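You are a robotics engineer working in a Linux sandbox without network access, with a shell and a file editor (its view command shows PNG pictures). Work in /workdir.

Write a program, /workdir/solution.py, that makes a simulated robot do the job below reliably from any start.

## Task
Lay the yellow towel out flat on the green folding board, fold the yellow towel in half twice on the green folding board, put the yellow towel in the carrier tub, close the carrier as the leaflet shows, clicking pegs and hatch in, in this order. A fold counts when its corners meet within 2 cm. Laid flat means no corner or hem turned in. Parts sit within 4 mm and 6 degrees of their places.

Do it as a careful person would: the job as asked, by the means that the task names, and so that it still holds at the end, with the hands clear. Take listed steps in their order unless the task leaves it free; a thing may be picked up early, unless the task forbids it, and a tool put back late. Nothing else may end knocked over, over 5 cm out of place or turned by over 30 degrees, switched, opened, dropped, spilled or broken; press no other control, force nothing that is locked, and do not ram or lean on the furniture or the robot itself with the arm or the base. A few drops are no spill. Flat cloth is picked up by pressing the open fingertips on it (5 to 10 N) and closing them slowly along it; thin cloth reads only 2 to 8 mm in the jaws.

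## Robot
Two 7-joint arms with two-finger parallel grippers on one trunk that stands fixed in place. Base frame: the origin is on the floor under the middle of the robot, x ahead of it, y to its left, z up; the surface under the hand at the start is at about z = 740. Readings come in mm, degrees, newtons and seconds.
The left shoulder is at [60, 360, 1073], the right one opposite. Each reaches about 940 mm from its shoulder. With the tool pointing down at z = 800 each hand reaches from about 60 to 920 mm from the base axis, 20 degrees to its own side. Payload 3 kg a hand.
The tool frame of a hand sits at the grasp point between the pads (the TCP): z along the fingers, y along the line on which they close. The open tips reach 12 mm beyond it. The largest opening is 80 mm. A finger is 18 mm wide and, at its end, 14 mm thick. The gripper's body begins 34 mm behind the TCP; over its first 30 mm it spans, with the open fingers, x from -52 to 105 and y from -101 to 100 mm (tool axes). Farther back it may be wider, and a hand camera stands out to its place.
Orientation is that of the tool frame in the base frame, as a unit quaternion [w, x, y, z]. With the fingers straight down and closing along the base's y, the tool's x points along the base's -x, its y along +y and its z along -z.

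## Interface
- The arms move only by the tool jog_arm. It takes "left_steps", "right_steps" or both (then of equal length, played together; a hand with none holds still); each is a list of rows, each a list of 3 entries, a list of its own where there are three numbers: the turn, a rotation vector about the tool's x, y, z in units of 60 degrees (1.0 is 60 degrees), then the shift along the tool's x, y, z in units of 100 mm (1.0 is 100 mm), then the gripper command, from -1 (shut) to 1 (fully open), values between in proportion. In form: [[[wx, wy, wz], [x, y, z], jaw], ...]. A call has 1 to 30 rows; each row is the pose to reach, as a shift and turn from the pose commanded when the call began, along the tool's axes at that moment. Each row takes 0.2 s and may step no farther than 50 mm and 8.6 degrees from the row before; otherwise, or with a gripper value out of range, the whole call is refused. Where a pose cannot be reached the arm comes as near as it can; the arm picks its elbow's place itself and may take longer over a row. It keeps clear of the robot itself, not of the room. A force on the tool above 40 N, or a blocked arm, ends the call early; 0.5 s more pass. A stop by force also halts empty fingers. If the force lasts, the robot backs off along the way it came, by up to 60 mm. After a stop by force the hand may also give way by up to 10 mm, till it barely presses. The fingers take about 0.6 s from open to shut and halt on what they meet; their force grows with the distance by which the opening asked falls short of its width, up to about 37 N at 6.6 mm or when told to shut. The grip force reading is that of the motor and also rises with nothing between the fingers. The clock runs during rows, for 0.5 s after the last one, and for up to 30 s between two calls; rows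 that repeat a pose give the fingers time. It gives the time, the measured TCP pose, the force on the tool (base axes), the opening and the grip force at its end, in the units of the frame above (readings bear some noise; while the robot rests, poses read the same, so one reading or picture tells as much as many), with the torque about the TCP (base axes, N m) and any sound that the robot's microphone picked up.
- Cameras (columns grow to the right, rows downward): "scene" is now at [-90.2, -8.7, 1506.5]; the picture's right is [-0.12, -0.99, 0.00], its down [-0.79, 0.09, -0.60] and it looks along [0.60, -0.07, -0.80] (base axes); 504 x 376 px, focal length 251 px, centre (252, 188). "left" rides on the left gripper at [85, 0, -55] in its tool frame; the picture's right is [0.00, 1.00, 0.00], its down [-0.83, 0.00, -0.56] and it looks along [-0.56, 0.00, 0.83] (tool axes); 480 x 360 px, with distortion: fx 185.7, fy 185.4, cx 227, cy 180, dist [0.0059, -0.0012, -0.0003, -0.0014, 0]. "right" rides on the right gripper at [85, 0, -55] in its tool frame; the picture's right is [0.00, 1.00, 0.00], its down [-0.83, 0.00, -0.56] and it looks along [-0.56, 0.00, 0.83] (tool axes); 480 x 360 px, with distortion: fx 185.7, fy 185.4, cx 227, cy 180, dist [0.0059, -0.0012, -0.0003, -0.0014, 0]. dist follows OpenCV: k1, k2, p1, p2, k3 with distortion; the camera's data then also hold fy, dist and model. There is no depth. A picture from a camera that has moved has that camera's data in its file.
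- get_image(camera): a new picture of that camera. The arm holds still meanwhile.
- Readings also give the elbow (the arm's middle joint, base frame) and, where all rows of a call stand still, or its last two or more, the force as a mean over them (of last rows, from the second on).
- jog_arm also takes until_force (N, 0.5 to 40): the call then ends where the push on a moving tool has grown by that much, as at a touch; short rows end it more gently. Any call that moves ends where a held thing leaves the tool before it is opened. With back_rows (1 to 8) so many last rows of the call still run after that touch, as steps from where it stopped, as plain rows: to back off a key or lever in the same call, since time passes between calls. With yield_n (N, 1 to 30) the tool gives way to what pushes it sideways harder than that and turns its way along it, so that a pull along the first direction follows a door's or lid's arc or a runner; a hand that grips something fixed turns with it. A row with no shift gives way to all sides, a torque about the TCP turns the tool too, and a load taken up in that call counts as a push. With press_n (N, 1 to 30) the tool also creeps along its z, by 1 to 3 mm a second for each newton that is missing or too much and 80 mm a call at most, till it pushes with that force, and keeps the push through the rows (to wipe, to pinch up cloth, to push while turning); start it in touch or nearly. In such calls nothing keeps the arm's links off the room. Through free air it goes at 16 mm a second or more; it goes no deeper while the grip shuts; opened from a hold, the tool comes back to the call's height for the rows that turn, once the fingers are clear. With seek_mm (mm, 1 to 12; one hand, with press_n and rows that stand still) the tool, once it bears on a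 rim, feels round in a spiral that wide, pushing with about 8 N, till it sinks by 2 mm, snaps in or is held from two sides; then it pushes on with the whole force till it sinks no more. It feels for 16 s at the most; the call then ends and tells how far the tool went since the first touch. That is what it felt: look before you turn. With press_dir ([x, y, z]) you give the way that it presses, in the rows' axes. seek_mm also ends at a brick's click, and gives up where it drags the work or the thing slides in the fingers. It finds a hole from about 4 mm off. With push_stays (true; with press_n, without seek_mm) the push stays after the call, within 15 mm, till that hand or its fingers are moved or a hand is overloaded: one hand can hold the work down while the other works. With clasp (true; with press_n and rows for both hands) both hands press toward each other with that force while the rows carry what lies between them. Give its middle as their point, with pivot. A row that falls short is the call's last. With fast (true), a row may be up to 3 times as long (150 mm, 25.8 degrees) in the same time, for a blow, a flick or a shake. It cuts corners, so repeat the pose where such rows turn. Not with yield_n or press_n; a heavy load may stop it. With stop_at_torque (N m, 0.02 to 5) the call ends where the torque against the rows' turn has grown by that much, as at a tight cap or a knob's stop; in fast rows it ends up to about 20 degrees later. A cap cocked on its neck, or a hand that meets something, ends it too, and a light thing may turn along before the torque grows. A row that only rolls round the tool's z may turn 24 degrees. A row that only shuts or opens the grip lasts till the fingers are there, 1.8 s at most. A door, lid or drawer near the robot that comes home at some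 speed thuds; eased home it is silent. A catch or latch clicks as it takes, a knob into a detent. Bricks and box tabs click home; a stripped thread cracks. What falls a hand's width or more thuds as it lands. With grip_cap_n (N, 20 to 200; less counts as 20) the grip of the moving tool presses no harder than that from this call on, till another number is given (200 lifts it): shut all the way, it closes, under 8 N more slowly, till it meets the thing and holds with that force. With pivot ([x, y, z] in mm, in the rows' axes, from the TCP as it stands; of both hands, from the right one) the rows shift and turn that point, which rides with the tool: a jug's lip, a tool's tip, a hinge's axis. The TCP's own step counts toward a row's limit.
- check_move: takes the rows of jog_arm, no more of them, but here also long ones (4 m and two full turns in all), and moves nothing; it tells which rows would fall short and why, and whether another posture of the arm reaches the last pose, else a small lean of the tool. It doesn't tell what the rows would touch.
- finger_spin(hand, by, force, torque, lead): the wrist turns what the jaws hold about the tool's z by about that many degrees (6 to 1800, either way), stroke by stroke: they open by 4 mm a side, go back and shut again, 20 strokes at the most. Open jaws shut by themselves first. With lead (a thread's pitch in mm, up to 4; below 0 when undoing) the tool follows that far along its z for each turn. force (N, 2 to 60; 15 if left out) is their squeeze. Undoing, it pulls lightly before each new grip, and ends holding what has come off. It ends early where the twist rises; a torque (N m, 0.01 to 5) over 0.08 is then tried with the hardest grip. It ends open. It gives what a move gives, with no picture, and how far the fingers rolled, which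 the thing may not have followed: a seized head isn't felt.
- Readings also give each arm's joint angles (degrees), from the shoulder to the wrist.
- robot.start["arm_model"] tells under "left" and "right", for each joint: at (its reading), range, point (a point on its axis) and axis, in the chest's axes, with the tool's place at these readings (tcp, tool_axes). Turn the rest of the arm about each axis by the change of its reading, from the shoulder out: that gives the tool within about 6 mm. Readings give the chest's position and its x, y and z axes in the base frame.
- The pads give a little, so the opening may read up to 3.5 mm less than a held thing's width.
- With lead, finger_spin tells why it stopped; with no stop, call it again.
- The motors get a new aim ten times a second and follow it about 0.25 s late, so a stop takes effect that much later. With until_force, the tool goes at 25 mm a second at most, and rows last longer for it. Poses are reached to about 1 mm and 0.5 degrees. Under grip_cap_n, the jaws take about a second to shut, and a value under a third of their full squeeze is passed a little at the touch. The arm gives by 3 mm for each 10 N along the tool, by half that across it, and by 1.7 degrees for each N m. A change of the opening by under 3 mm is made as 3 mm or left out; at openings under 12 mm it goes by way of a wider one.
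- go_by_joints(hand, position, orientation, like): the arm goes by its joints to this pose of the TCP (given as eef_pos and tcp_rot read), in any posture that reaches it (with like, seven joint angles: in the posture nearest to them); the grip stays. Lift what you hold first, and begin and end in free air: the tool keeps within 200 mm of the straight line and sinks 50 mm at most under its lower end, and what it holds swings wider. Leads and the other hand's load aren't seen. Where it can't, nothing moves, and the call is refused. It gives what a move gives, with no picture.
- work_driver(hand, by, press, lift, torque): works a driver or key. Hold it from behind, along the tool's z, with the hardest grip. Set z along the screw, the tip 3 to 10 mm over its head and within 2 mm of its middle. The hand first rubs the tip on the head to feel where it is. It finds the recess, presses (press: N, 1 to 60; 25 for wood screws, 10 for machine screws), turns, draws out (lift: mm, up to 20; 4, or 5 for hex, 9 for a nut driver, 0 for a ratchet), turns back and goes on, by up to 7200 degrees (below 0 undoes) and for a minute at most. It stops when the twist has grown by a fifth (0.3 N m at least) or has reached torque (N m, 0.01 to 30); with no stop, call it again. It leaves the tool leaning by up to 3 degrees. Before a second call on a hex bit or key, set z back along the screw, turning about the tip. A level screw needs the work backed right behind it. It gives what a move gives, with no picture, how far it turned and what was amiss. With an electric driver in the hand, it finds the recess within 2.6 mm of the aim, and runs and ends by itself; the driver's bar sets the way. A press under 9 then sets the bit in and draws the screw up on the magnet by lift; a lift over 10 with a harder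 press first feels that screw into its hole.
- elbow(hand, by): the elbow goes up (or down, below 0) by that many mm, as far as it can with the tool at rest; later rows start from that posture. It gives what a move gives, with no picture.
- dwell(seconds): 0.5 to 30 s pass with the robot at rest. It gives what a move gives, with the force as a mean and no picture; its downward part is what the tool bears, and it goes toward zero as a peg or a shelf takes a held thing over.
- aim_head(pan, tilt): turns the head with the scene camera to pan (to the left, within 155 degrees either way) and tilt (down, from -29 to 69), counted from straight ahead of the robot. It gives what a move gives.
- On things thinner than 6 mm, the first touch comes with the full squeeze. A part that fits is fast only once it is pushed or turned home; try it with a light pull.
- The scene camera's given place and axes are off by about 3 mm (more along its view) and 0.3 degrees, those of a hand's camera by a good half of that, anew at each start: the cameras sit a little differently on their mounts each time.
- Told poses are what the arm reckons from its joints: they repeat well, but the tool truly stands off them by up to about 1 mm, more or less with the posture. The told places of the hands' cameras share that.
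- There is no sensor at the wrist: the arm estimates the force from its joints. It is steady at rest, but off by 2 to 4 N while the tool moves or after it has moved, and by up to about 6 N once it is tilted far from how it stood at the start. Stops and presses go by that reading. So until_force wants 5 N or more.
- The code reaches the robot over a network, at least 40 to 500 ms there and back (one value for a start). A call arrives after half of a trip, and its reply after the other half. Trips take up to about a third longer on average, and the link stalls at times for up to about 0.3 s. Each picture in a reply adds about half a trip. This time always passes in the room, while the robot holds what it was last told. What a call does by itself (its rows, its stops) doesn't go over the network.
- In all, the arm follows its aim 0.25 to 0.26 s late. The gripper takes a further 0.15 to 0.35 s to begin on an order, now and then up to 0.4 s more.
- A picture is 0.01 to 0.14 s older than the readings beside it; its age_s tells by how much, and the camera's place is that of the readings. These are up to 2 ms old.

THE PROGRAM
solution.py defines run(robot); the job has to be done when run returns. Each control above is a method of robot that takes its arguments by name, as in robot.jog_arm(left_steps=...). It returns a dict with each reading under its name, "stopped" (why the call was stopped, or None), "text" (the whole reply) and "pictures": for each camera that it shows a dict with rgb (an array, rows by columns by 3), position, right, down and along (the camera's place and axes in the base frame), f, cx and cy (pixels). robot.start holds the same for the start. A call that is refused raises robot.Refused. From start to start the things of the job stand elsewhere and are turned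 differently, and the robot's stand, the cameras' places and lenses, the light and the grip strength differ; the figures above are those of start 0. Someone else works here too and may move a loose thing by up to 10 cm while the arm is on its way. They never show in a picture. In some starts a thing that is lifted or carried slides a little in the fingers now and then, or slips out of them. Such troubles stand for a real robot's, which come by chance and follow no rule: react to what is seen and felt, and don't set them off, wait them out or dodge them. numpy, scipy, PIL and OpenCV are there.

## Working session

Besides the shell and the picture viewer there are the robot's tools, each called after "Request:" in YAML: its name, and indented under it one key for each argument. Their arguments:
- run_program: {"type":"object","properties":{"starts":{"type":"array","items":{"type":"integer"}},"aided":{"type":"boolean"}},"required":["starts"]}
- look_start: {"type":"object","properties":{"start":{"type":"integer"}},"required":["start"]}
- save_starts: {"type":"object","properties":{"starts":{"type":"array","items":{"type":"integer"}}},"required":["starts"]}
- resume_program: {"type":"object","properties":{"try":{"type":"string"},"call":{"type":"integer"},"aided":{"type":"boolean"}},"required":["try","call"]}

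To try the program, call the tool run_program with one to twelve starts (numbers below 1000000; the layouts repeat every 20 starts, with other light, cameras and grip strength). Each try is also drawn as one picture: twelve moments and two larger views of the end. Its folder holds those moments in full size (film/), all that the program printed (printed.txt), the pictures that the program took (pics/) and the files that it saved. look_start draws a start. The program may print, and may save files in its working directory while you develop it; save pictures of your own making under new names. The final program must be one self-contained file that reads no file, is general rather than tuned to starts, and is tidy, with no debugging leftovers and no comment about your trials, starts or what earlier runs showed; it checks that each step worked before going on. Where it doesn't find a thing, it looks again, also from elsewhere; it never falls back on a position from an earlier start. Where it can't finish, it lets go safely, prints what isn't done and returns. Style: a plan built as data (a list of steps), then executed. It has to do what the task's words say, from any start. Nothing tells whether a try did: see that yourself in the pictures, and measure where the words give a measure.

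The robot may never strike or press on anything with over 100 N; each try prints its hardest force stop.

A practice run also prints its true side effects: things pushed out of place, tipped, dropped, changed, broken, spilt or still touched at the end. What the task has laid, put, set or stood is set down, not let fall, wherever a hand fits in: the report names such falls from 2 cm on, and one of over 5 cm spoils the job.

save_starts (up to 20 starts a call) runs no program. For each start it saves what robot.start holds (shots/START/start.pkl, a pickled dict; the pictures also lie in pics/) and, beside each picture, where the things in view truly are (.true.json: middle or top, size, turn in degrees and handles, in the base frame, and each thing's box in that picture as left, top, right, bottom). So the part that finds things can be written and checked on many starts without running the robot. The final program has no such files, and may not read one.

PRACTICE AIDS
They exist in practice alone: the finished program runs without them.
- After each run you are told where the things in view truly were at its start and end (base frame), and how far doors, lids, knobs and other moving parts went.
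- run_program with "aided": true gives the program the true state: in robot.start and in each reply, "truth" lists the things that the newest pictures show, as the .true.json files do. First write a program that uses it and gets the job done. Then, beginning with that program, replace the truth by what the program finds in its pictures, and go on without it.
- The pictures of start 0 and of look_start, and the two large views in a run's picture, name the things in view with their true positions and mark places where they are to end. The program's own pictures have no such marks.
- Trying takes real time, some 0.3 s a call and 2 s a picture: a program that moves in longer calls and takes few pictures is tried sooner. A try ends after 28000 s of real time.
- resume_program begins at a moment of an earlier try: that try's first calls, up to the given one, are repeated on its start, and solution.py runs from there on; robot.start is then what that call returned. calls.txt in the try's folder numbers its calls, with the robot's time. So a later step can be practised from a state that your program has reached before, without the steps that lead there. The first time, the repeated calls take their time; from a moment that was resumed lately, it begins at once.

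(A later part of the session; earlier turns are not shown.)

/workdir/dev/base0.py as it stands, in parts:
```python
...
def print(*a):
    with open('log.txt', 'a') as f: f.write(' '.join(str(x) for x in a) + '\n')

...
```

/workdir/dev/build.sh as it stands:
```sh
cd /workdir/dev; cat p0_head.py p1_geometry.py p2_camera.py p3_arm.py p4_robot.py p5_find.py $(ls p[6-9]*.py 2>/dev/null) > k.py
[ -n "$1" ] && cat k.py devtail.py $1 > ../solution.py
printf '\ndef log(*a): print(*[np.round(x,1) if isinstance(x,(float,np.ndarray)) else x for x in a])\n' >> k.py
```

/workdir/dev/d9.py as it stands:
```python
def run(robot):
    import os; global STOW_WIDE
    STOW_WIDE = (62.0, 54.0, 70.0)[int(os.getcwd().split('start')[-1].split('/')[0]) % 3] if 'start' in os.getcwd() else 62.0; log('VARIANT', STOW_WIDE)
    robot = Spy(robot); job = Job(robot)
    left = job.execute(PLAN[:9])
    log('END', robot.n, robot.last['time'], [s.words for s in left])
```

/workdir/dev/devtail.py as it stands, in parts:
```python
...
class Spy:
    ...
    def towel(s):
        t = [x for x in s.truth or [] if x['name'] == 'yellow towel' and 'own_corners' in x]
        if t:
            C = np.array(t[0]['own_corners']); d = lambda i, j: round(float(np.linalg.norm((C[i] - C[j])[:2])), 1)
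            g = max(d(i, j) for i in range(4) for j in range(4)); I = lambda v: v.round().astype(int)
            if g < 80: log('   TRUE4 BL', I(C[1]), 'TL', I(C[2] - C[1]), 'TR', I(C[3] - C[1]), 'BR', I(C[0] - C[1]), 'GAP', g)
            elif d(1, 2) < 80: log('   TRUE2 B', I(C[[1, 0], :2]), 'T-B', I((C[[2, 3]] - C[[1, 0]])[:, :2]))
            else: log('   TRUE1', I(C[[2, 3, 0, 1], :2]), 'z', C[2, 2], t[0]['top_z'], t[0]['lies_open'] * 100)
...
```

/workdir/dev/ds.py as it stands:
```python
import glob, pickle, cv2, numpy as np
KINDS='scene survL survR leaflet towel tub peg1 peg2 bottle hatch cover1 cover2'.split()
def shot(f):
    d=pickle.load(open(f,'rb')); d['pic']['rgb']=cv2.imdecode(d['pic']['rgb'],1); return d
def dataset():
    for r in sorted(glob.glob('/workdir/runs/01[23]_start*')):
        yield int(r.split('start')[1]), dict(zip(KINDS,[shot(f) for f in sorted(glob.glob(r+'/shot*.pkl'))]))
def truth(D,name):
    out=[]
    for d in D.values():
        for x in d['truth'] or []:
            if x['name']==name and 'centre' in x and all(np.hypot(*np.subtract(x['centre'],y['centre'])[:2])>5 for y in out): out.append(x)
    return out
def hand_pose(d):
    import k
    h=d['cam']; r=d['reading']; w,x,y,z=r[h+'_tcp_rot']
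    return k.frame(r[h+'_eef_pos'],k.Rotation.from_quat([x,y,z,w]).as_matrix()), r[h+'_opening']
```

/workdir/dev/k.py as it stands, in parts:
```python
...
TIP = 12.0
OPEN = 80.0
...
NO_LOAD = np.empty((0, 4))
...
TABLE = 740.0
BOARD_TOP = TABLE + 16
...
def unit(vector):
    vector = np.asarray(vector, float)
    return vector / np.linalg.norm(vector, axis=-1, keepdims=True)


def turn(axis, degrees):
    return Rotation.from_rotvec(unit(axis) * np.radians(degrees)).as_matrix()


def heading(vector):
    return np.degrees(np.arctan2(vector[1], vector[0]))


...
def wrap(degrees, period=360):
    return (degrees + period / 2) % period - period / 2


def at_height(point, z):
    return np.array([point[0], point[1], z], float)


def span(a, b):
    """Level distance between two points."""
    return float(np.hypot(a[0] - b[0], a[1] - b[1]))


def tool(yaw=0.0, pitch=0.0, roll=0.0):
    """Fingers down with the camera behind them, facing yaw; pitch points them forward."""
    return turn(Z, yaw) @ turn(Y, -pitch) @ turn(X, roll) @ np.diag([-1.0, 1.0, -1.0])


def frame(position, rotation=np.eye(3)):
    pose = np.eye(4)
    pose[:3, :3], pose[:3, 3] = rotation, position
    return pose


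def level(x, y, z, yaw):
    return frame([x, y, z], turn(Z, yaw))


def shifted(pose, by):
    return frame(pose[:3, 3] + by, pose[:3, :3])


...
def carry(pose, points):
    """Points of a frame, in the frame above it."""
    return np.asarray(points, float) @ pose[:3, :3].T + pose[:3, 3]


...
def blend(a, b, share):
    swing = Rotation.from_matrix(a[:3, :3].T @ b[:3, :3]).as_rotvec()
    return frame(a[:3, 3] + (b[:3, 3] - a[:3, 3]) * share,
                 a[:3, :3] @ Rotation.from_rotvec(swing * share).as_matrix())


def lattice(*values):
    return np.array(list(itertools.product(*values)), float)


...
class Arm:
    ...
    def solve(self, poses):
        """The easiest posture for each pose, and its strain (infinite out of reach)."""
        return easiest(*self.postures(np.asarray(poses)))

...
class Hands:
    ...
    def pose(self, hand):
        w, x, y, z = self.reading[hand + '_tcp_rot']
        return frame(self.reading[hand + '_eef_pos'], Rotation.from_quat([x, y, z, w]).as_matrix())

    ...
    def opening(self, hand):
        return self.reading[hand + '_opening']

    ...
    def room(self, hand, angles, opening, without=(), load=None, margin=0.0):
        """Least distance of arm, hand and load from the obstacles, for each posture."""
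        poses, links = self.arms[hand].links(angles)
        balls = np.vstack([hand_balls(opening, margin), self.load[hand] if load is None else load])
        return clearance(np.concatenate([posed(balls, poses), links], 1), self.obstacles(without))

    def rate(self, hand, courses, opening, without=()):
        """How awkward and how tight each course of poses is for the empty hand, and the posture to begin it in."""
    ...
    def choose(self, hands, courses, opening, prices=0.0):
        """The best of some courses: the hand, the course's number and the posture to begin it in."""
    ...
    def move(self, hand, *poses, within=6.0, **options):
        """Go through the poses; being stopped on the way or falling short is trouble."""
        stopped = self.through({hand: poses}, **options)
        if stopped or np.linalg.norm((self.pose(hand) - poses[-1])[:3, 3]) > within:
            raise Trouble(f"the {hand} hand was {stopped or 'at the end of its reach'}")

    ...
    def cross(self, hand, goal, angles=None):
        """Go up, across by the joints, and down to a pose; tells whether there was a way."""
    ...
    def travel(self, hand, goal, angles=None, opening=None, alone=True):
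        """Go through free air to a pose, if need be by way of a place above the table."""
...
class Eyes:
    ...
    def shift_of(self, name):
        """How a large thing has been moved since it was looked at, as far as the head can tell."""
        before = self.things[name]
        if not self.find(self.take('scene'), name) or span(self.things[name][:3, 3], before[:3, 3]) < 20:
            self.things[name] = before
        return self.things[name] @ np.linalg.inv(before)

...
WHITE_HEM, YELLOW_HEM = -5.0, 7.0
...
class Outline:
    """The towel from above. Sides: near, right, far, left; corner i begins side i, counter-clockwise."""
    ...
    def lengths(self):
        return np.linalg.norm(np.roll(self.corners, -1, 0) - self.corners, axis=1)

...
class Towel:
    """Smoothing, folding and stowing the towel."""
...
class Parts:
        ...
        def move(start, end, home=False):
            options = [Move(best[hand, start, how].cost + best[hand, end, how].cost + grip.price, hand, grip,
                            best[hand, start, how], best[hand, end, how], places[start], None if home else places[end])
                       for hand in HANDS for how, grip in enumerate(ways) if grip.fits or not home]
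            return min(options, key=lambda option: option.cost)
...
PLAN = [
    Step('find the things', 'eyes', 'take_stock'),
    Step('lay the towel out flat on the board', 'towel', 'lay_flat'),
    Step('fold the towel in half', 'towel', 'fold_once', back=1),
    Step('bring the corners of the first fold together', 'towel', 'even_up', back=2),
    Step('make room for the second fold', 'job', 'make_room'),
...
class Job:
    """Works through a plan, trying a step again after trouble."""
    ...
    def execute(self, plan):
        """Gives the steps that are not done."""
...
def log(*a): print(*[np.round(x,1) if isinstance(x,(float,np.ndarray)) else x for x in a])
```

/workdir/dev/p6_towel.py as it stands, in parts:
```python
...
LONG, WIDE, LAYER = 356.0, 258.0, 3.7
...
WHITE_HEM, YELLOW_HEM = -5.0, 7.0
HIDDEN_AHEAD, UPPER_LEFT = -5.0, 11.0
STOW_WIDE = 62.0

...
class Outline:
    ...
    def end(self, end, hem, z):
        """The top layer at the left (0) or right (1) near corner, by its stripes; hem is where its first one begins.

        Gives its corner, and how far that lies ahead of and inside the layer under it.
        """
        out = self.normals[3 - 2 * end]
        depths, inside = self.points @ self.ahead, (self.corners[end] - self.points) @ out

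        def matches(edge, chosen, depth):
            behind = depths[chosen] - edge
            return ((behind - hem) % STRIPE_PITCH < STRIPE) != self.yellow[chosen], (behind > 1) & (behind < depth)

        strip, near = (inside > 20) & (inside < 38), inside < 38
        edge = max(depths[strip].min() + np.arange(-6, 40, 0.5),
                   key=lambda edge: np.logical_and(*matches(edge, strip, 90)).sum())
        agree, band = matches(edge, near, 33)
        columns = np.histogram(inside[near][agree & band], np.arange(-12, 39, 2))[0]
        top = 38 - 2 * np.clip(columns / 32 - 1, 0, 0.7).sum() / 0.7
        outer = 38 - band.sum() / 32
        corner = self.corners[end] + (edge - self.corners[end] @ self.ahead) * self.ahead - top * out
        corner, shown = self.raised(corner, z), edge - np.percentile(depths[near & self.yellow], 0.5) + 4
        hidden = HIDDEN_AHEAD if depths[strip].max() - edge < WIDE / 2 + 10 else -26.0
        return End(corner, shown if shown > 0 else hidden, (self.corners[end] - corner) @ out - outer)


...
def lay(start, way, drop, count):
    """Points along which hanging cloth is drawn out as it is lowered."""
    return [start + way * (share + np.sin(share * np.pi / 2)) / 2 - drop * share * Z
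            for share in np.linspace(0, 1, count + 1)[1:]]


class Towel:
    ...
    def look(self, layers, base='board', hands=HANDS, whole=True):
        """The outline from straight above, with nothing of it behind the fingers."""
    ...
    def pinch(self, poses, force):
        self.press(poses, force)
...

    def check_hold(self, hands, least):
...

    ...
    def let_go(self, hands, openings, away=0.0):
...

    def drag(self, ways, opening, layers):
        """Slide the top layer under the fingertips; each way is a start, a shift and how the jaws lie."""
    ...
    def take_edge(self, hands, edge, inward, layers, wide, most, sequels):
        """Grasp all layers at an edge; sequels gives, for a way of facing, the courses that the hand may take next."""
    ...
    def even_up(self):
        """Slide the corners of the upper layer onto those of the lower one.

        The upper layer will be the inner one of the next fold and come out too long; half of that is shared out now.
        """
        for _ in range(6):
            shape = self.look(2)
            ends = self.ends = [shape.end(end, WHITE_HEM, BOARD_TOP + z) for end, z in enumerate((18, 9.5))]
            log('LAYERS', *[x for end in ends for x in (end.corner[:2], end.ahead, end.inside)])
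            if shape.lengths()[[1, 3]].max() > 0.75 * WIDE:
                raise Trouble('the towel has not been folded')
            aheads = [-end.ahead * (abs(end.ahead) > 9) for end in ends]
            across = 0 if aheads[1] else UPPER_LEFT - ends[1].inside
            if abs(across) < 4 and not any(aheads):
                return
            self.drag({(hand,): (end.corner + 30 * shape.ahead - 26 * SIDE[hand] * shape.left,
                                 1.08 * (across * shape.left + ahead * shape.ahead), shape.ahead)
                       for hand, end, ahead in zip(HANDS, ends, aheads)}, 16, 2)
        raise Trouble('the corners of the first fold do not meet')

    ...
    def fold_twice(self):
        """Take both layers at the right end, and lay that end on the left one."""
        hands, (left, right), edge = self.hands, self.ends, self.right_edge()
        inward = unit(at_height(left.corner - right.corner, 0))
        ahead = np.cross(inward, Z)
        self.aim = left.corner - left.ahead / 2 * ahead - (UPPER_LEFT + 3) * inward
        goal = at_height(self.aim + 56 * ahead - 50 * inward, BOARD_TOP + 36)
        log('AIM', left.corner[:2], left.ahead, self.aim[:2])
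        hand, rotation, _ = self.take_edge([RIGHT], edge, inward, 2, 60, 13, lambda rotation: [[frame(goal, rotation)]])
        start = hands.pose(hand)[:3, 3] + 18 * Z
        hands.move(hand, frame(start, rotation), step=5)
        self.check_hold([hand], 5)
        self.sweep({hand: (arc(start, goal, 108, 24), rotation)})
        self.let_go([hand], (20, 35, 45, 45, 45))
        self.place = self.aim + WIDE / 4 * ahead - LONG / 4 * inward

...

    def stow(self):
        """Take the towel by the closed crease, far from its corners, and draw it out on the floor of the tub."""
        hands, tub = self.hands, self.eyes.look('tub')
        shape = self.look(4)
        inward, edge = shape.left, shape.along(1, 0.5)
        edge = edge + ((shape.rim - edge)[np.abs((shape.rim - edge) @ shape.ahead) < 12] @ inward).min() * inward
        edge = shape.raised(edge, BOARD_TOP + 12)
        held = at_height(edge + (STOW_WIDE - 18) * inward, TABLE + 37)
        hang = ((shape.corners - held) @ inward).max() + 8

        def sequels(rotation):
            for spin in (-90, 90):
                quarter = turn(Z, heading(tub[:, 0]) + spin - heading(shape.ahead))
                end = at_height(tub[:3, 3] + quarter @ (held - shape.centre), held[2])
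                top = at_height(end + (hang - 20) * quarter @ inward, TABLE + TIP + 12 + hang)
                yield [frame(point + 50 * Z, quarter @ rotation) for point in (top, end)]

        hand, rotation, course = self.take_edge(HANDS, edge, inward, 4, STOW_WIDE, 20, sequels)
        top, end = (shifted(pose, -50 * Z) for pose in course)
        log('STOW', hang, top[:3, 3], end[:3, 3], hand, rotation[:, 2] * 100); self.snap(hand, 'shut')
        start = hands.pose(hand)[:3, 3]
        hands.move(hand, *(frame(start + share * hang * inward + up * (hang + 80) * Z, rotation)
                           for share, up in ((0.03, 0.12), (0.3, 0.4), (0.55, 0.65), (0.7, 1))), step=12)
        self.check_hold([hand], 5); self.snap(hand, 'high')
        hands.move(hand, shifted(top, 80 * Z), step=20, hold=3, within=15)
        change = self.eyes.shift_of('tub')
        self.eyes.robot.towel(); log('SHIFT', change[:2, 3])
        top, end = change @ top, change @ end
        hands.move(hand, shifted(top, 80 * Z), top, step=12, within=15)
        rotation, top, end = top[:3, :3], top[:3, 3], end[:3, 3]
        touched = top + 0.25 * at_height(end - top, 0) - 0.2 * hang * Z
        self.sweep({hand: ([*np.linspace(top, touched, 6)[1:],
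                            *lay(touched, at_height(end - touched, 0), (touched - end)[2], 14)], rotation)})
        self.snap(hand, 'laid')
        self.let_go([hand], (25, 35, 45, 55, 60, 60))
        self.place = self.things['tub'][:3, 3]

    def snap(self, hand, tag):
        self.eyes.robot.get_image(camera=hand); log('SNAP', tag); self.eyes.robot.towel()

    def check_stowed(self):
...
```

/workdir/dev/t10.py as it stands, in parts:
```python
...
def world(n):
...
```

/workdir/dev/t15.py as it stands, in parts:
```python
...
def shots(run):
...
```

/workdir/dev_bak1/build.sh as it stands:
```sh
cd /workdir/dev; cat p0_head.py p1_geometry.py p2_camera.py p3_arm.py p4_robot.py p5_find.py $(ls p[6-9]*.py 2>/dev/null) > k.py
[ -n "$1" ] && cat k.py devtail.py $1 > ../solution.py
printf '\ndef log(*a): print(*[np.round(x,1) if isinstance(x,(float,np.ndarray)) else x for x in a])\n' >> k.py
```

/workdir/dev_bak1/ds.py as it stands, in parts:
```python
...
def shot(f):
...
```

```bash
cd /workdir/dev; for d in ../runs/033_start* ../runs/034_start* ../runs/036_start* ../runs/037_start*; do echo -n "$(basename $d) "; grep -E "TRUE2" $d/log.txt | sed 's/.*T-B//' | tr '\n' ' '; echo; done; grep -n "def fold_once" -A10 ../dev_bak1/p6_towel.py | grep -n -i "points ="; grep -n "def fold_once" -A10 ../dev_bak2/p6_towel.py | grep  "points ="; grep -h "TRUE1" ../runs/038_start4[0278]/log.txt
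```

```text
033_start0  [[-8,8],[-3,11]]  [[-11,0],[-15,15]] 
033_start15  [[-12,5],[-4,10]]  [[-15,-1],[-7,-1]] 
033_start19  [[-6,6],[-3,9]]  [[-9,1],[-13,12]] 
033_start2  [[-6,-2],[-8,8]]  [[-6,2],[-8,9]]  [[-9,-7],[-17,11]] 
033_start3  [[-6,4],[-4,11]]  [[-8,-5],[-15,16]] 
033_start8  [[-6,4],[-1,8]]  [[-9,0],[-13,17]] 
034_start40  [[-8,6],[-2,9]]  [[-3,10],[1,11]]  [[-9,-1],[-11,28]] 
034_start41  [[-10,2],[-5,7]]  [[-3,10],[-2,12]]  [[-9,-5],[-12,21]] 
034_start42  [[-10,6],[-8,11]]  [[-5,9],[-5,12]]  [[-11,-2],[-14,14]] 
034_start43  [[-6,4],[-2,9]]  [[1,9],[0,13]]  [[-6,-4],[-13,14]] 
034_start45  [[-3,2],[-3,8]]  [[3,5],[-1,11]]  [[-2,-3],[-13,14]] 
034_start46  [[-7,6],[-1,9]]  [[-2,10],[1,10]]  [[-9,0],[-10,24]] 
034_start47  [[-9,-1],[-3,6]]  [[-2,5],[0,11]]  [[-9,-7],[-11,25]] 
034_start48  [[-6,-1],[-2,9]]  [[-3,1],[0,11]]  [[-8,-10],[-14,21]] 
034_start49  [[-8,-3],[23,1]]  [[-2,-2],[10,3]]  [[-2,-2],[6,3]]  [[-1,5],[6,10]]  [[0,11],[6,13]]  [[-4,-2],[-4,28]] 
034_start50  [[-4,3],[-1,5]]  [[2,9],[0,11]]  [[-4,0],[-11,22]] 
034_start51  [[-9,3],[-3,9]]  [[-4,4],[0,10]]  [[-10,-4],[-13,16]] 
034_start64  [[-2,4],[-1,7]]  [[2,9],[2,10]]  [[-6,-4],[-10,24]] 
036_start40  [[13,11],[-4,13]]  [[-1,11],[1,13]]  [[-5,2],[-11,22]] 
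036_start41  [[18,11],[-5,17]]  [[4,11],[-6,17]]  [[4,11],[-1,16]]  [[1,0],[-13,17]] 
036_start42  [[18,14],[-6,16]]  [[8,14],[-5,16]]  [[6,4],[-16,17]] 
036_start43  [[18,7],[19,9]]  [[4,7],[9,9]]  [[-8,5],[3,8]]  [[-5,10],[2,13]]  [[-11,8],[1,14]]  [[-10,4],[-7,25]] 
036_start44  [[18,8],[16,11]]  [[5,8],[5,11]]  [[6,12],[5,17]]  [[4,3],[-2,21]] 
036_start45  [[19,13],[-1,14]]  [[8,14],[-1,14]]  [[4,3],[-13,15]] 
036_start52 
036_start53  [[15,7],[15,9]]  [[0,5],[5,10]]  [[-8,9],[5,16]]  [[-11,9],[5,16]]  [[-10,4],[-2,24]] 
036_start54  [[-3,7],[-4,10]]  [[-5,7],[1,10]]  [[-7,0],[0,3]] 
037_start40  [[-12,3],[-2,8]]  [[-17,-5],[-8,5]]  [[7,7],[-14,16]]  [[19,3],[-10,30]]  [[19,3],[-10,30]]  [[19,3],[-10,30]]  [[19,3],[-10,30]]  [[19,3],[-10,30]]  [[19,3],[-10,30]]  [[19,3],[-10,30]] 
037_start42  [[-12,6],[-9,11]]  [[-11,12],[-12,14]]  [[-14,2],[-18,4]]  [[3,8],[-16,13]]  [[12,5],[-9,32]]  [[12,5],[-9,32]]  [[12,5],[-9,32]]  [[12,5],[-9,32]]  [[12,5],[-9,32]]  [[12,5],[-9,32]]  [[12,5],[-9,32]]  [[12,5],[-9,32]]  [[12,5],[-9,32]]  [[12,5],[-9,32]]  [[12,5],[-9,32]] 
037_start45  [[-5,7],[-5,11]]  [[-10,-2],[-15,16]]  [[5,7],[73,-34]]  [[1,15],[203,-14]]  [[1,15],[203,-14]]  [[1,15],[203,-14]]  [[1,15],[203,-14]]  [[1,15],[203,-14]]  [[1,15],[203,-14]]  [[1,15],[203,-14]] 
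037_start47  [[-6,3],[-2,9]]  [[-12,-5],[-1,-2]]  [[5,9],[93,-43]]  [[1,24],[209,-34]]  [[1,24],[209,-34]] 
037_start48  [[-5,3],[-2,9]]  [[-13,-8],[-12,18]] 
037_start49  [[-5,4],[-4,8]]  [[-11,-3],[-5,-3]]  [[9,6],[224,2]]  [[9,6],[224,2]]  [[9,6],[224,2]]  [[9,6],[224,2]]  [[9,6],[224,2]]  [[9,6],[224,2]]  [[9,6],[224,2]]  [[9,6],[224,2]]  [[9,6],[224,2]]  [[9,6],[224,2]]  [[9,6],[224,2]] 
037_start52  [[-10,7],[-3,8]]  [[-13,-2],[-11,19]] 
037_start53  [[-7,5],[-8,10]]  [[-11,-3],[-9,0]]  [[-22,6],[-65,34]]  [[-22,6],[16,188]]  [[-22,6],[16,188]]  [[-22,6],[16,188]]  [[-22,6],[16,188]]  [[-22,6],[16,188]]  [[-22,6],[16,188]] 
037_start55  [[-5,7],[-3,10]]  [[-11,-3],[-13,18]]  [[1,4],[119,20]]  [[0,6],[161,117]]  [[0,6],[161,117]]  [[0,6],[161,117]] 
037_start56  [[-7,9],[-3,10]]  [[-13,-1],[-15,18]] 
037_start57  [[-13,5],[-3,10]]  [[-17,-5],[-15,14]] 
037_start58  [[-7,9],[-7,12]]  [[-11,0],[-17,16]] 
4:297-        points = {LEFT: shape.along(3, 0.5) - 28 * left, RIGHT: shape.along(1, 0.5) + 28 * left}
5:298-        points = {hand: at_height(point - ahead, BOARD_TOP + LAYER + TIP) for hand, point in points.items()}
301-        points = {LEFT: shape.along(3, 0.5) - 28 * left - 7 * ahead, RIGHT: shape.along(1, 0.5) + 28 * left - 5 * ahead}
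302-        points = {hand: at_height(point, BOARD_TOP + LAYER + TIP) for hand, point in points.items()}
   TRUE1 [[404,37],[322,-129],[580,-128],[565,176]] z 764.0 794.0 77.0
   TRUE1 [[312,179],[323,-130],[581,-129],[566,176]] z 764.0 794.0 87.0
   TRUE1 [[311,181],[323,-129],[580,-129],[566,176]] z 762.0 794.0 87.0
   TRUE1 [[311,180],[308,-144],[559,-180],[566,174]] z 762.0 783.0 97.0
   TRUE1 [[311,176],[311,-174],[559,-181],[566,174]] z 761.0 763.0 99.0
   TRUE1 [[311,176],[308,-174],[559,-181],[566,174]] z 761.0 765.0 99.0
   TRUE1 [[539,103],[456,-63],[714,-64],[702,240]] z 764.0 794.0 78.0
   TRUE1 [[449,245],[456,-63],[714,-65],[701,240]] z 761.0 794.0 88.0
   TRUE1 [[448,246],[456,-63],[714,-65],[702,240]] z 761.0 794.0 88.0
   TRUE1 [[448,246],[444,-81],[697,-112],[702,239]] z 761.0 783.0 97.0
   TRUE1 [[448,245],[447,-107],[698,-112],[702,239]] z 761.0 767.0 99.0
   TRUE1 [[448,245],[442,-108],[697,-112],[702,239]] z 761.0 767.0 100.0
   TRUE1 [[504,137],[422,-29],[680,-28],[665,276]] z 764.0 794.0 77.0
   TRUE1 [[411,279],[422,-29],[680,-29],[665,276]] z 765.0 794.0 86.0
   TRUE1 [[410,281],[422,-29],[680,-29],[665,276]] z 763.0 794.0 87.0
   TRUE1 [[409,281],[404,-40],[655,-78],[665,275]] z 763.0 784.0 96.0
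   TRUE1 [[409,278],[408,-71],[655,-78],[665,274]] z 762.0 765.0 98.0
   TRUE1 [[409,278],[408,-72],[664,-80],[665,275]] z 762.0 764.0 98.0
   TRUE1 [[394,141],[317,-28],[575,-18],[550,286]] z 764.0 794.0 77.0
   TRUE1 [[297,279],[318,-28],[575,-19],[549,285]] z 771.0 793.0 87.0
   TRUE1 [[294,283],[318,-28],[575,-19],[549,285]] z 767.0 793.0 87.0
   TRUE1 [[294,283],[296,-40],[547,-69],[549,284]] z 767.0 783.0 96.0
   TRUE1 [[294,281],[300,-67],[547,-69],[549,284]] z 767.0 767.0 98.0
   TRUE1 [[294,281],[296,-67],[547,-69],[549,283]] z 767.0 767.0 99.0
```

```bash
cd /workdir/dev; cat t15.py; cat t41.py; head -40 t40.py
```

```text
import ds, k, numpy as np, glob, sys
from k import *
np.set_printoptions(precision=0,suppress=True,linewidth=200)
def shots(run):
    white={};mount={h:[] for h in HANDS}; out=[]
    for f in sorted(glob.glob(glob.glob('/workdir/runs/'+run)[0]+'/shot*.pkl')):
        d=ds.shot(f); c=d['cam']; p=Picture(d['pic'],white.get(c),*(ds.hand_pose(d) if c in HANDS else ())); white[c]=p.white
        if c in HANDS:
            m=p.place_by_pads() if p.opening>79 else None
            if m is not None: mount[c].append(m)
            p.mask_hand()
            if mount[c]: p.position+=p.hand[:3,:3]@(np.median(mount[c],0)-CAMERA_AT)
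        out.append((int(f[-7:-4]),p,d))
    return out
def tr(d,name,key='centre'):
    return ([x for x in d['truth'] or [] if x['name']==name and key in x] or [None])[0]
if __name__=='__main__':
  for run in ('014_start0','014_start1','014_start2'):
    S=shots(run); b=[tr(d,'green folding board') for _,_,d in S]; b=[x for x in b if x][0]; B=level(*b['centre'][:2],740,b['yaw']+90)
    for n,p,d in S[3:24]:
        t=tr(d,'yellow towel','own_corners')
        if not t: continue
        C=np.array(t['own_corners'])[[2,3,0,1]]; two=span(C[0],C[3])<60
        if span(C[0],C[1])<80: continue
        o=Outline(p,'board',B,756+3.7*(1+two))
        if o.hidden>0.025: continue
        f=o.flap()
        if two: print(run,n,'lower',(o.lower_corners()-C[[3,2]])[:,:2].ravel(),'upper',(o.upper_corners()-C[[0,1]])[:,:2].ravel())
        else: print(run[4:],n,(o.corners-C)[:,:2].ravel(),(o.blunt*10).round(),f and (f[0]-C[0])[:2],len(o.points)//100,(o.ridge-o.centre)[:2])
import sys,glob; from k import *; from t15 import shots,tr; import vt
ims=[]
for a in sys.argv[1:]:
    r,ns=a.split(':'); S=shots(r); B0=None
    for n in ns.split(','):
        _,p,d=S[int(n[1:])] if n[0]=='i' else [s for s in S if s[0]==int(n)][0]
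        b=tr(d,'green folding board'); B=level(*b['centre'][:2],740,wrap(b['yaw']+90,180))
        F=find_board(p,[B]); print('found',None if F is None else (F[:3,3]-B[:3,3], heading(F[:,0])-heading(B[:,0])), LASTSCORE)
        F=upright(F,740) if F is not None else shifted(B,[8,0,0])
        o=Outline(p,'board',F,759.7); print(o.corners[:,:2].ravel(), o.blunt*10, o.flap(), np.array(tr(d,'yellow towel','own_corners')['own_corners'])[[2,3,0,1],:2].ravel())
        im=(p.rgb*p.white-4).clip(0,255).astype(np.uint8); im=cv2.resize(im,None,fx=1.6,fy=1.6,interpolation=cv2.INTER_CUBIC)
        for q in p.project(o.rim)[::3]: cv2.circle(im,tuple((q*1.6+0.3).astype(int).tolist()),1,(255,0,0),-1)
        for q in p.project(carry(F,rectangle(150,205,16,10)[:,:3])): cv2.circle(im,tuple((q*1.6+0.3).astype(int).tolist()),1,(0,0,255),-1)
        ims.append(im[::-1,::-1].copy())
vt.save('a',ims,2)
import sys,glob; from k import *; from t15 import shots,tr
from multiprocessing import Pool
def one(run):
    out=[]; S=shots(run); B=None; rng=np.random.default_rng(0)
    for n,p,d in S[:30]:
        b=tr(d,'green folding board'); t=tr(d,'yellow towel','own_corners')
        if not b or not t: continue
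        B=level(*b['centre'][:2],740,wrap(b['yaw']+90,180))
        C=np.array(t['own_corners'])
        if p.hand is not None and (p.position[2]<940 or span(p.position,C.mean(0))>140): continue
        F=find_board(p,[shifted(B,[*rng.normal(0,4,2),0])] if p.hand is not None else [])
        e=None if F is None else (F[:2,3]-B[:2,3])
        if e is None or np.abs(e).max()>(4 if p.hand is not None else 8): out.append(f'{run} {n} {d["cam"]} {e} {LASTSCORE[0]:.2f}')
        else: out.append(None)
    return out
runs=[r.split('/')[-1] for pat in sys.argv[1:] for r in sorted(glob.glob('/workdir/runs/'+pat+'_start*'))]
R=sum(Pool(4).map(one,runs),[]); print(len(R)); print('\n'.join(r for r in R if r))
```

```bash
cd /workdir/dev; cat > t46.py <<'E'
import sys,glob; from k import *; from t15 import shots,tr
from multiprocessing import Pool
def one(run):
    out=[]; S=shots(run)
    for n,p,d in S[:40]:
        b=tr(d,'green folding board'); t=tr(d,'yellow towel','own_corners')
        if not b or not t or p.hand is None: continue
        B=level(*b['centre'][:2],740,wrap(b['yaw']+90,180))
        C=np.array(t['own_corners'])
        if not(span(C[1],C[2])<40 and span(C[0],C[3])<40 and span(C[0],C[1])>300): continue
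        if abs(p.position[2]-983)>15 or span(p.position,C.mean(0))>140: continue
        try: o=Outline(p,'board',B,763.4)
        except Exception as e: continue
        if o.hidden>0.02: continue
        for end,(T,Bo,z) in enumerate(((2,1,18),(3,0,9.5))):
            e=o.end(end,WHITE_HEM,756+z)
            out.append((end,round((C[T]-C[Bo])@o.ahead),round(e.ahead),round((C[T]-C[Bo])@o.left),round(e.inside), round(o.lengths()[3-2*end]), round((e.corner-C[T])@o.ahead), round((e.corner-C[T])@o.left), round(C[T][2]-756)))
    return out
runs=[r.split('/')[-1] for pat in sys.argv[1:] for r in sorted(glob.glob('/workdir/runs/'+pat+'_start*'))]
R=sorted(sum(Pool(4).map(one,runs),[]))
print('end true_x meas_x true_y meas_inside width cornererr_x cornererr_y z')
for end in (0,1):
    print(end, ' | '.join(' '.join(map(str,r[1:])) for r in R if r[0]==end))
E
python3 t46.py 034 036 038; nproc
```

```text
end true_x meas_x true_y meas_inside width cornererr_x cornererr_y z
0 -11 -5 4 9 128 0 -5 8 | -11 -5 4 10 134 0 -4 11 | -11 -5 5 9 132 1 -6 11 | -11 -5 5 9 133 -1 -4 12 | -11 -5 5 9 134 -2 0 17 | -11 -5 6 9 133 -1 -2 11 | -10 -5 2 9 131 -5 0 21 | -10 -5 5 9 133 0 -6 9 | -10 -5 6 9 133 -1 -6 8 | -10 -5 6 9 134 0 -5 10 | -10 -5 7 9 132 0 -4 11 | -10 -5 9 9 128 0 -5 8 | -10 -5 9 10 114 -2 -8 11 | -10 -5 9 10 134 0 -7 9 | -10 -5 10 10 118 0 -8 8 | -9 -5 -1 9 134 -4 3 21 | -9 -5 3 9 132 0 -2 17 | -9 -5 5 9 132 0 -5 11 | -8 -5 -3 9 129 -3 0 20 | -8 -5 5 10 114 -1 -8 11 | -8 -5 6 9 127 0 -4 10 | -8 -5 9 10 116 0 -8 9 | -7 -5 6 10 128 -2 -10 10 | -6 -5 -1 9 133 -5 6 25 | -6 -5 4 10 129 -5 0 21 | -5 -5 6 9 135 -2 -4 16 | -5 -5 7 9 131 -1 -6 10 | -5 -5 9 9 132 0 -6 9 | -4 -5 3 9 127 -1 -6 11 | -4 -5 3 9 133 -3 -4 16 | -4 -5 4 10 130 0 -1 17 | -4 -5 5 9 128 0 -7 11 | -4 -5 8 9 124 -1 -5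 11 | -4 -5 10 10 109 -2 -9 11 | -3 -5 1 9 132 -3 5 23 | -3 -5 2 10 132 -3 0 20 | -3 -5 7 9 130 -2 -5 11 | -3 -5 10 8 124 0 -5 10 | -3 -5 10 10 125 -1 -8 10 | -3 -5 10 10 128 -3 0 20 | -2 -5 -2 8 124 -3 1 20 | -2 -5 -2 9 124 -3 0 20 | -2 -5 4 9 125 -5 -2 21 | -2 -5 5 9 131 -3 1 20 | -1 -5 5 10 127 -2 1 19 | -1 -5 11 8 117 0 -7 9 | -1 -5 11 10 127 -2 0 19 | 0 -5 5 9 111 1 -8 8 | 1 -5 9 9 120 -5 -1 21 | 1 -5 9 9 123 1 -5 11 | 2 -5 9 9 121 -4 -1 20 | 3 -5 5 10 129 -3 -1 19 | 4 -5 7 9 109 -2 -8 11 | 4 -5 11 10 122 -2 -1 18 | 4 -5 11 10 122 -2 -1 18 | 5 -5 8 10 120 0 -9 9 | 6 -5 12 10 116 -1 -11 8 | 8 -5 14 10 122 -1 -5 12 | 8 8 14 9 123 -1 -7 9 | 13 12 11 11 122 -2 -10 9 | 15 16 7 10 127 -2 -8 8 | 18 15 12 9 115 -4 0 19 | 18 16 14 9 120 -2 -4 12 | 18 19 6 10 132 -3 -9 12 | 18 19 8 11 133 -3 -11 8 | 19 18 13 9 125 -3 -5 9
1 -9 -5 12 9 128 0 0 8 | -8 -5 8 6 130 0 0 8 | -8 -5 9 8 131 -1 2 9 | -8 -5 11 11 127 0 2 9 | -7 -5 11 10 125 -1 3 9 | -6 -5 16 13 124 3 0 9 | -6 -5 17 14 123 2 1 9 | -5 -5 7 4 126 -2 1 9 | -5 -5 12 12 123 -1 3 9 | -5 -5 16 13 124 3 -1 9 | -5 -5 17 14 123 1 2 9 | -4 -5 10 8 124 -3 1 9 | -4 -5 13 10 125 -1 1 10 | -3 -5 6 6 124 -5 5 9 | -3 -5 6 6 126 -3 5 9 | -3 -5 8 8 124 -3 2 10 | -3 -5 9 9 125 -2 2 9 | -3 -5 9 10 125 -1 3 10 | -3 -5 10 9 125 -4 4 9 | -3 -5 10 9 125 -3 3 9 | -3 -5 12 11 124 -2 3 9 | -2 -5 6 6 127 -2 1 9 | -2 -5 9 8 123 -3 4 9 | -2 -5 9 8 124 -5 1 10 | -2 -5 9 9 123 -3 4 10 | -2 -5 9 10 125 -7 4 9 | -2 -5 10 8 125 -4 1 10 | -2 -5 10 10 124 -5 5 10 | -2 -5 11 10 124 -4 5 9 | -1 -5 5 5 126 -2 3 9 | -1 -5 7 8 126 -5 5 9 | -1 -5 8 9 123 -3 3 10 | -1 -5 11 10 124 -4 5 9 | -1 -5 11 10 124 -1 3 10 | -1 -5 11 11 124 -2 3 10 | -1 -5 14 13 124 0 1 9 | -1 -5 14 13 124 0 2 9 | -1 0 16 14 123 1 1 10 | 0 -5 6 7 126 -5 3 10 | 0 -5 10 10 122 -4 4 9 | 0 -5 10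 11 125 -3 3 10 | 0 -5 11 10 121 -5 4 9 | 0 -5 11 12 124 -6 3 10 | 0 -5 13 11 125 -3 0 10 | 1 -5 10 8 124 -3 0 9 | 1 -5 11 11 123 -4 5 10 | 1 0 13 10 124 1 1 10 | 2 -5 2 6 125 -6 4 10 | 2 -5 10 10 125 -4 3 9 | 2 3 14 11 124 0 -2 10 | 3 -5 8 5 123 -2 -1 10 | 3 2 13 11 123 -1 -1 10 | 5 -5 10 6 127 2 -1 9 | 5 3 10 7 126 -2 3 9 | 5 4 13 11 126 -3 2 9 | 5 8 11 6 127 -1 -1 9 | 5 8 17 10 126 -1 -4 9 | 6 -5 3 5 127 -3 6 9 | 6 6 16 10 127 1 -4 9 | 6 7 16 9 126 1 -4 9 | 9 13 9 3 129 0 -2 9 | 10 11 4 5 129 -3 4 9 | 15 18 9 5 135 0 0 9 | 16 20 11 4 135 0 0 9 | 19 22 8 4 134 -1 -1 9 | 23 21 1 5 135 -5 5 9
2
```

```bash
cd /workdir/dev; cp p6_towel.py old_p6_crease.txt
python3 - <<'E'
import re
s=open('p6_towel.py').read()
a=s.index("    def stow(self):"); b=s.index("    def snap(self")
new='''    def stow(self):
        """Take all layers at their open end, and draw the hanging towel out on the floor of the tub.

        The hand tilts as the towel comes to hang, so that the layers do not slide on each other.
        """
        hands, tub = self.hands, self.eyes.look('tub')
        shape = self.look(4)
        kind, wide, tilt = VARIANT
        if kind == 'left':
            inward = -shape.left
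            edge = shape.corners[0] + 45 * shape.ahead
            edge = edge + ((shape.rim - edge)[np.abs((shape.rim - edge) @ shape.ahead) < 12] @ inward).min() * inward
        else:
            inward = unit(shape.ahead - shape.left)
            edge = shape.corners[0] + 4 * inward
        held = at_height(edge + (24 if kind == 'straddle' else wide - 18) * inward, TABLE + 37)
        down = unit(at_height(shape.centre - held, 0))
        hang = ((shape.corners - held) @ down).max() + (0 if kind == 'straddle' else 8)
        lean = turn(np.cross(Z, down), tilt)
        lifted = held + 0.7 * hang * down + (hang + 70) * Z

        def sequels(rotation):
            for spin in (-90, 90):
                quarter = turn(Z, heading(tub[:, 0]) + spin - heading(shape.ahead))
                end = at_height(tub[:3, 3] + quarter @ (held - shape.centre), held[2])
                top = at_height(end + (hang - 15) * quarter @ down, TABLE + TIP + 12 + hang)
                yield [frame(lifted, lean @ rotation), frame(top + 60 * Z, quarter @ lean @ rotation), frame(end + 50 * Z, quarter @ rotation)]

        if kind == 'straddle':
            point = at_height(held + 4 * inward, BOARD_TOP + TIP)
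            courses, prices = [], []
            for facing, pitch in lattice((0, 180), (0, -10, 10)):
                rotation = tool(heading(inward) + facing, pitch)
                take = frame(point + TIP * rotation[:, 2] * [-1, -1, 0] + 9 * abs(rotation[2, 0]) * Z, rotation)
                for sequel in sequels(rotation):
                    courses.append([shifted(take, 50 * Z), shifted(take, 5 * Z), *sequel]); prices.append(abs(pitch) / 10)
            hand, number, angles = hands.choose(HANDS, courses, OPEN, np.array(prices))
            hands.travel(hand, courses[number][0], angles, OPEN)
            self.pinch({hand: shifted(courses[number][1], -5 * Z)}, 4)
            course = courses[number][2:]
        else:
            hand, rotation, course = self.take_edge(HANDS, edge, inward, 4, wide, 20, sequels)
        lifted, top, end = (shifted(pose, -lift * Z) for pose, lift in zip(course, (0, 60, 50)))
        log('STOW', hang, top[:3, 3], end[:3, 3], hand, hands.opening(hand)); self.snap(hand, 'shut')
        start = hands.pose(hand)
        level_start = frame(start[:3, 3], lean.T @ lifted[:3, :3])
        way = (lifted - start)[:3, 3]
        hands.move(hand, *(frame(start[:3, 3] + way * [along, along, up], blend(level_start, lifted, tilted)[:3, :3])
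                           for along, up, tilted in ((0.05, 0.13, 0), (0.43, 0.4, 0.5), (0.8, 0.65, 1), (1, 1, 1))), step=12, within=15)
        self.check_hold([hand], 5); self.snap(hand, 'high')
        hands.move(hand, shifted(top, 60 * Z), step=20, hold=3, within=15)
        change = self.eyes.shift_of('tub')
        self.eyes.robot.towel(); log('SHIFT', change[:2, 3])
        top, end = change @ top, change @ end
        hands.move(hand, shifted(top, 60 * Z), top, step=12, within=15)
        first, last = top[:3, 3], end[:3, 3]
        touched = first + 0.25 * at_height(last - first, 0) - 0.2 * hang * Z
        points = [*np.linspace(first, touched, 6)[1:], *lay(touched, at_height(last - touched, 0), (touched - last)[2], 14)]
        hands.move(hand, *(frame(point, blend(end, top, np.clip((point[2] - 800) / (first[2] - 820), 0, 1))[:3, :3]) for point in points))
        self.snap(hand, 'laid')
        self.let_go([hand], (25, 35, 45, 55, 60, 60))
        self.place = self.things['tub'][:3, 3]

'''
s=s[:a]+new+s[b:]
s=s.replace("HIDDEN_AHEAD, UPPER_LEFT = -5.0, 11.0\nSTOW_WIDE = 62.0","OVERHANGS, UPPER_LEFT = (10.0, 4.0), 13.0\nVARIANT = None")
s=s.replace("hidden = HIDDEN_AHEAD if depths[strip].max() - edge < WIDE / 2 + 10 else -26.0","hidden = 0.0 if depths[strip].max() - edge < WIDE / 2 + 10 else -26.0")
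s=s.replace('''        for _ in range(6):
            shape = self.look(2)''','''        for attempt in range(6):
            shape = self.look(2)''')
s=s.replace('''            aheads = [-end.ahead * (abs(end.ahead) > 9) for end in ends]
            across = 0 if aheads[1] else UPPER_LEFT - ends[1].inside
''','''            aheads = [-end.ahead * (abs(end.ahead) > 9) if end.ahead or attempt else overhang
                      for end, overhang in zip(ends, OVERHANGS)]
            across = 0 if abs(ends[1].ahead) > 9 else UPPER_LEFT - ends[1].inside
''')
s=s.replace("self.aim = left.corner - left.ahead / 2 * ahead - (UPPER_LEFT + 3) * inward","self.aim = left.corner - left.ahead / 2 * ahead - UPPER_LEFT * inward")
s=s.replace("goal = at_height(self.aim + 56 * ahead - 50 * inward","goal = at_height(self.aim + 48 * ahead - 50 * inward")
open('p6_towel.py','w').write(s)
open('d9.py','w').write('''def run(robot):
    import os; global VARIANT
    n = int(os.getcwd().split('start')[-1].split('/')[0])
    VARIANT = (('straddle', 80, 70), ('diag', 60, 70), ('left', 58, 70))[n % 3]; log('VARIANT', VARIANT)
    robot = Spy(robot); job = Job(robot)
    left = job.execute(PLAN[:9])
    log('END', robot.n, robot.last['time'], [s.words for s in left])
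''')
E
sh build.sh d9.py; cat t35.py; cat ../runs/038_start40/log.txt | head -1
```

```text
"""offline worlds with a leaflet for all layouts"""
import glob, pickle, json; from k import *; import k, ds; from t10 import world as w0; from t7 import tpose
def world(n):
    H,E,P=w0(n)
    if 'leaflet' not in H.things:
        for r in sorted(glob.glob('/workdir/runs/0[13]*_start*')):
            if int(r.split('start')[1])%20==n:
                for f in sorted(glob.glob(r+'/shot*.pkl'))[:1]:
                    s=ds.shot(f)
                    if s['cam']=='scene':
                        pose=find_leaflet(Picture(s['pic']))
                        if pose is not None: H.things['leaflet']=pose; return H,E,P
    return H,E,P
if __name__=='__main__':
    for n in range(20):
        H,E,P=world(n); t=H.things['tub'][:2,3]; print(n,t,*[(k_[:3]+k_[4:7],(v[:2,3]-t).round().astype(int).tolist()) for k_,v in H.things.items() if k_!='tub'])
VARIANT 54.0
```

```bash
cd /workdir/dev; cat > t47.py <<'E'
import k,sys,types; from k import *; from t35 import world
from multiprocessing import Pool
class Done(Exception): pass
def one(n):
    out=[]
    H,E,P=world(n); b=H.things['board']; T=Towel(H,E)
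    c=carry(b,[np.clip(550-b[0,3],40,100)-64,24+89,30]); sh=types.SimpleNamespace(centre=c,ahead=X,left=Y,corners=np.array([c+[-64,89,0],c+[-64,-89,0],c+[64,-89,0],c+[64,89,0]]))
    sh.rim=np.vstack([np.linspace(sh.corners[i],sh.corners[i-1],60) for i in range(4)])
    E.look=lambda name:H.things[name]; T.look=lambda l:sh
    ch=H.choose
    def choose(hands,courses,opening,prices=0):
        rated={h:H.rate(h,courses,opening)[0]+prices for h in hands}
        h=min(hands,key=lambda h:rated[h].min()); i=rated[h].argmin()
        raise Done(f'{h[0]} {rated[h].min():.1f} spin{i%2} | '+' '.join(f'{h[0]}{rated[h].min():.1f}' for h in hands))
    H.choose=choose
    for v in eval(sys.argv[1]):
        k.VARIANT=v
        try: T.stow()
        except Done as e: out.append(str(e))
    return f'{n} {H.things["tub"][:2,3].round()} '+' || '.join(out)
print('\n'.join(Pool(2).map(one,range(20))))
E
time python3 t47.py "(('straddle', 80, 70), ('diag', 60, 70), ('left', 58, 70))"
```

```text
0 [448. 328.] l 2.6 spin1 | l2.6 rinf || l inf spin0 | linf rinf || l inf spin0 | linf rinf
1 [548. 278.] l inf spin0 | linf rinf || l inf spin0 | linf rinf || l inf spin0 | linf rinf
2 [598. 428.] l inf spin0 | linf rinf || l inf spin0 | linf rinf || l inf spin0 | linf rinf
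3 [498. 228.] l inf spin0 | linf rinf || l inf spin0 | linf rinf || l inf spin0 | linf rinf
4 [548. 278.] l inf spin0 | linf rinf || l inf spin0 | linf rinf || l inf spin0 | linf rinf
5 [598. 428.] l inf spin0 | linf rinf || l inf spin0 | linf rinf || l inf spin0 | linf rinf
6 [548. 228.] l inf spin0 | linf rinf || l inf spin0 | linf rinf || l inf spin0 | linf rinf
7 [548. 428.] l inf spin0 | linf rinf || l inf spin0 | linf rinf || l inf spin0 | linf rinf
8 [448. 428.] l inf spin0 | linf rinf || l inf spin0 | linf rinf || l inf spin0 | linf rinf
9 [448. 278.] l inf spin0 | linf rinf || l inf spin0 | linf rinf || l inf spin0 | linf rinf
10 [498. 278.] l inf spin0 | linf rinf || l inf spin0 | linf rinf || l inf spin0 | linf rinf
11 [498. 328.] l inf spin0 | linf rinf || l inf spin0 | linf rinf || l inf spin0 | linf rinf
12 [598. 378.] l inf spin0 | linf rinf || l 5.3 spin0 | l5.3 rinf || l inf spin0 | linf rinf
13 [448. 328.] l inf spin0 | linf rinf || l inf spin0 | linf rinf || l inf spin0 | linf rinf
14 [548. 428.] l inf spin0 | linf rinf || l inf spin0 | linf rinf || l inf spin0 | linf rinf
15 [448. 228.] l inf spin0 | linf rinf || l inf spin0 | linf rinf || l inf spin0 | linf rinf
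16 [498. 228.] l inf spin0 | linf rinf || l inf spin0 | linf rinf || l inf spin0 | linf rinf
17 [448. 328.] l inf spin0 | linf rinf || l inf spin0 | linf rinf || l inf spin0 | linf rinf
18 [498. 378.] l inf spin0 | linf rinf || l inf spin0 | linf rinf || l inf spin0 | linf rinf
19 [548. 278.] l inf spin0 | linf rinf || l inf spin0 | linf rinf || l inf spin0 | linf rinf
real	0m7.519s
user	0m13.310s
sys	0m0.324s
```

```bash
cd /workdir/dev; cat > t48.py <<'E'
import k,sys,types; from k import *; from t35 import world
class Done(Exception): pass
def one(n):
    H,E,P=world(n); b=H.things['board']; T=Towel(H,E)
    c=carry(b,[np.clip(550-b[0,3],40,100)-64,24+89,30]); sh=types.SimpleNamespace(centre=c,ahead=X,left=Y,corners=np.array([c+[-64,89,0],c+[-64,-89,0],c+[64,-89,0],c+[64,89,0]]))
    sh.rim=np.vstack([np.linspace(sh.corners[i],sh.corners[i-1],60) for i in range(4)])
    E.look=lambda name:H.things[name]; T.look=lambda l:sh
    def choose(hands,courses,opening,prices=0):
        for i,c in enumerate(courses):
          if np.array(prices)[i]==0:
            for h in hands:
                a,s=H.arms[h].solve(c); print(' ',i,h[0],s.round(1),H.room(h,a,opening,(),NO_LOAD,16).round(), a[-3].round(), a[-2].round())
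        raise Done()
    H.choose=choose
    for v in eval(sys.argv[1]):
        k.VARIANT=v; print(n,v)
        try: T.stow()
        except Done as e: pass
np.set_printoptions(suppress=True,linewidth=200)
one(1)
E
python3 t48.py "(('straddle', 80, 70), ('diag', 60, 70), ('left', 58, 70))"
```

```text
1 ('straddle', 80, 70)
  0 l [ 0.  0. inf  1.  0.] [  8. -22. 115. 163.  13.] [  25.   98.  -89.   33.  -47.  178. -129.] [ 34. -16.   3. 158. -92.  61. -29.]
  0 r [0.  0.  0.1 0.4 inf] [  8. -22. 232. 163. -87.] [ 26.  23.  -7. 106.  69.  88.  38.] [  67.   22.  -12.  109. -128.   26.  -49.]
  1 l [0.  0.  inf 0.  0.1] [  8. -22. 115. 163.  13.] [  25.   98.  -89.   33.  -47.  178. -129.] [-19.  54.  20.  57.  23. 131.  52.]
  1 r [0.  0.  0.1 inf 0. ] [  8. -22. 232. -76.  13.] [ 26.  23.  -7. 106.  69.  88.  38.] [ 30.  98. -33.  33. 145.  80. 118.]
  6 l [0.  0.  inf 1.6 0. ] [  8. -22. 243. 121.  13.] [  54.   88. -125.   33.   70.  158.  118.] [121.  58. -77. 138. 142. -25. -44.]
  6 r [0.  0.  0.1 0.7 inf] [  8. -22. 185. 121. -89.] [  12.   23.   10.  106.   64.   84. -141.] [ 111.   45.  -65.  100. -140.    4. -188.]
  7 l [0.  0.  inf 0.  0.1] [  8. -22. 243. 121.  13.] [  54.   88. -125.   33.   70.  158.  118.] [ -16.   53.   15.   57.   26.  132. -129.]
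  7 r [0.  0.  0.1 inf 0. ] [  8. -22. 185. 554.  13.] [  12.   23.   10.  106.   64.   84. -141.] [ 69.  46. 163.  33. 156. 141. 118.]
1 ('diag', 60, 70)
  0 l [0.1 0.1 0.2 inf 1.2 0.2] [ 12. -18. -27.  59. 109.  13.] [  46.   83.   48.   33.  -92.  160. -122.] [ -54.  -79.   81.  143. -137.  -20.  -38.]
  0 r [0.  0.  0.  0.4 0.4 inf] [  12.  -18.  -27.  177.  109. -111.] [ -46.   79.   87.  114.  -11.   52. -190.] [  81.   24.  -26.  109. -121.   27.   39.]
  1 l [0.1 0.1 0.2 inf 0.3 0.1] [ 12. -18. -27.  59. 109.  13.] [  46.   83.   48.   33.  -92.  160. -122.] [-25.  65.  40.  47.   9. 134. -27.]
  1 r [0.  0.  0.  0.4 inf 0. ] [ 12. -18. -27. 177. -76.  13.] [ -46.   79.   87.  114.  -11.   52. -190.] [ 11.  98. -44.  33. 107. 131. 118.]
  2 l [0.1 0.1 0.1 inf 1.1 0. ] [ 12. -18. -27. 214. 109.  13.] [  55.   93. -140.   33.   88.  165.   49.] [ 125.   60.  -76.  142.  140.  -20. -125.]
  2 r [0.  0.  0.  0.1 0.5 inf] [  12.  -18.  -27.  177.  109. -107.] [ 15.  21.   5. 109.  67.  83. -56.] [  28.   25.   34.  113. -127.   43. -155.]
  3 l [0.1 0.1 0.1 inf 0.6 0.1] [ 12. -18. -27. 214. 109.  13.] [  55.   93. -140.   33.   88.  165.   49.] [ -34.   79.   74.   46.  -14.  135. -192.]
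  3 r [0.  0.  0.  0.1 inf 0. ] [ 12. -18. -27. 177. 386.  13.] [ 15.  21.   5. 109.  67.  83. -56.] [106.  97.  95.  33. 154. 154. 118.]
1 ('left', 58, 70)
  0 l [0.  0.  0.1 inf 1.  0. ] [ 11. -24. -36. 119. 100.  13.] [  54.   73.  -24.   33.  -21.  146. -158.] [131.  71. -77. 150. 142.  -5.  19.]
  0 r [0.  0.  0.  0.4 0.3 inf] [ 11. -24. -36. 164. 100. -79.] [ -50.   77.   85.  123.   -9.   40. -152.] [123.  70. -71. 116.  24.  -9. -17.]
  1 l [0.  0.  0.1 inf inf 0. ] [ 11. -24. -36. 119.  47.  13.] [  54.   73.  -24.   33.  -21.  146. -158.] [-12.  75.  31.  33.   9. 148. -70.]
  1 r [0.  0.  0.  0.4 inf 0.4] [ 11. -24. -36. 164. 538.  13.] [ -50.   77.   85.  123.   -9.   40. -152.] [ 62.  48. 163.  33. 163. 140. 118.]
  2 l [0.  0.  0.1 inf 1.1 0. ] [ 11. -24. -36. 125. 100.  13.] [ 57.  74. -36.  33. -12. 145.  19.] [ 133.   73.  -74.  154.  128.   -3. -142.]
  2 r [0.  0.  0.  0.1 0.3 inf] [ 11. -24. -36. 164. 100. -86.] [ 19.  18.   2. 117.  75.  76. -21.] [  67.   25.   -6.  108. -110.   39. -114.]
  3 l [0.  0.  0.1 inf inf 0. ] [ 11. -24. -36. 125.  36.  13.] [ 57.  74. -36.  33. -12. 145.  19.] [ -7.  74.   9.  33.  26. 149. 105.]
  3 r [0.  0.  0.  0.1 inf 0. ] [ 11. -24. -36. 164. 148.  13.] [ 19.  18.   2. 117.  75.  76. -21.] [ 92.  98.   7.  33. 160. 126. 118.]
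```

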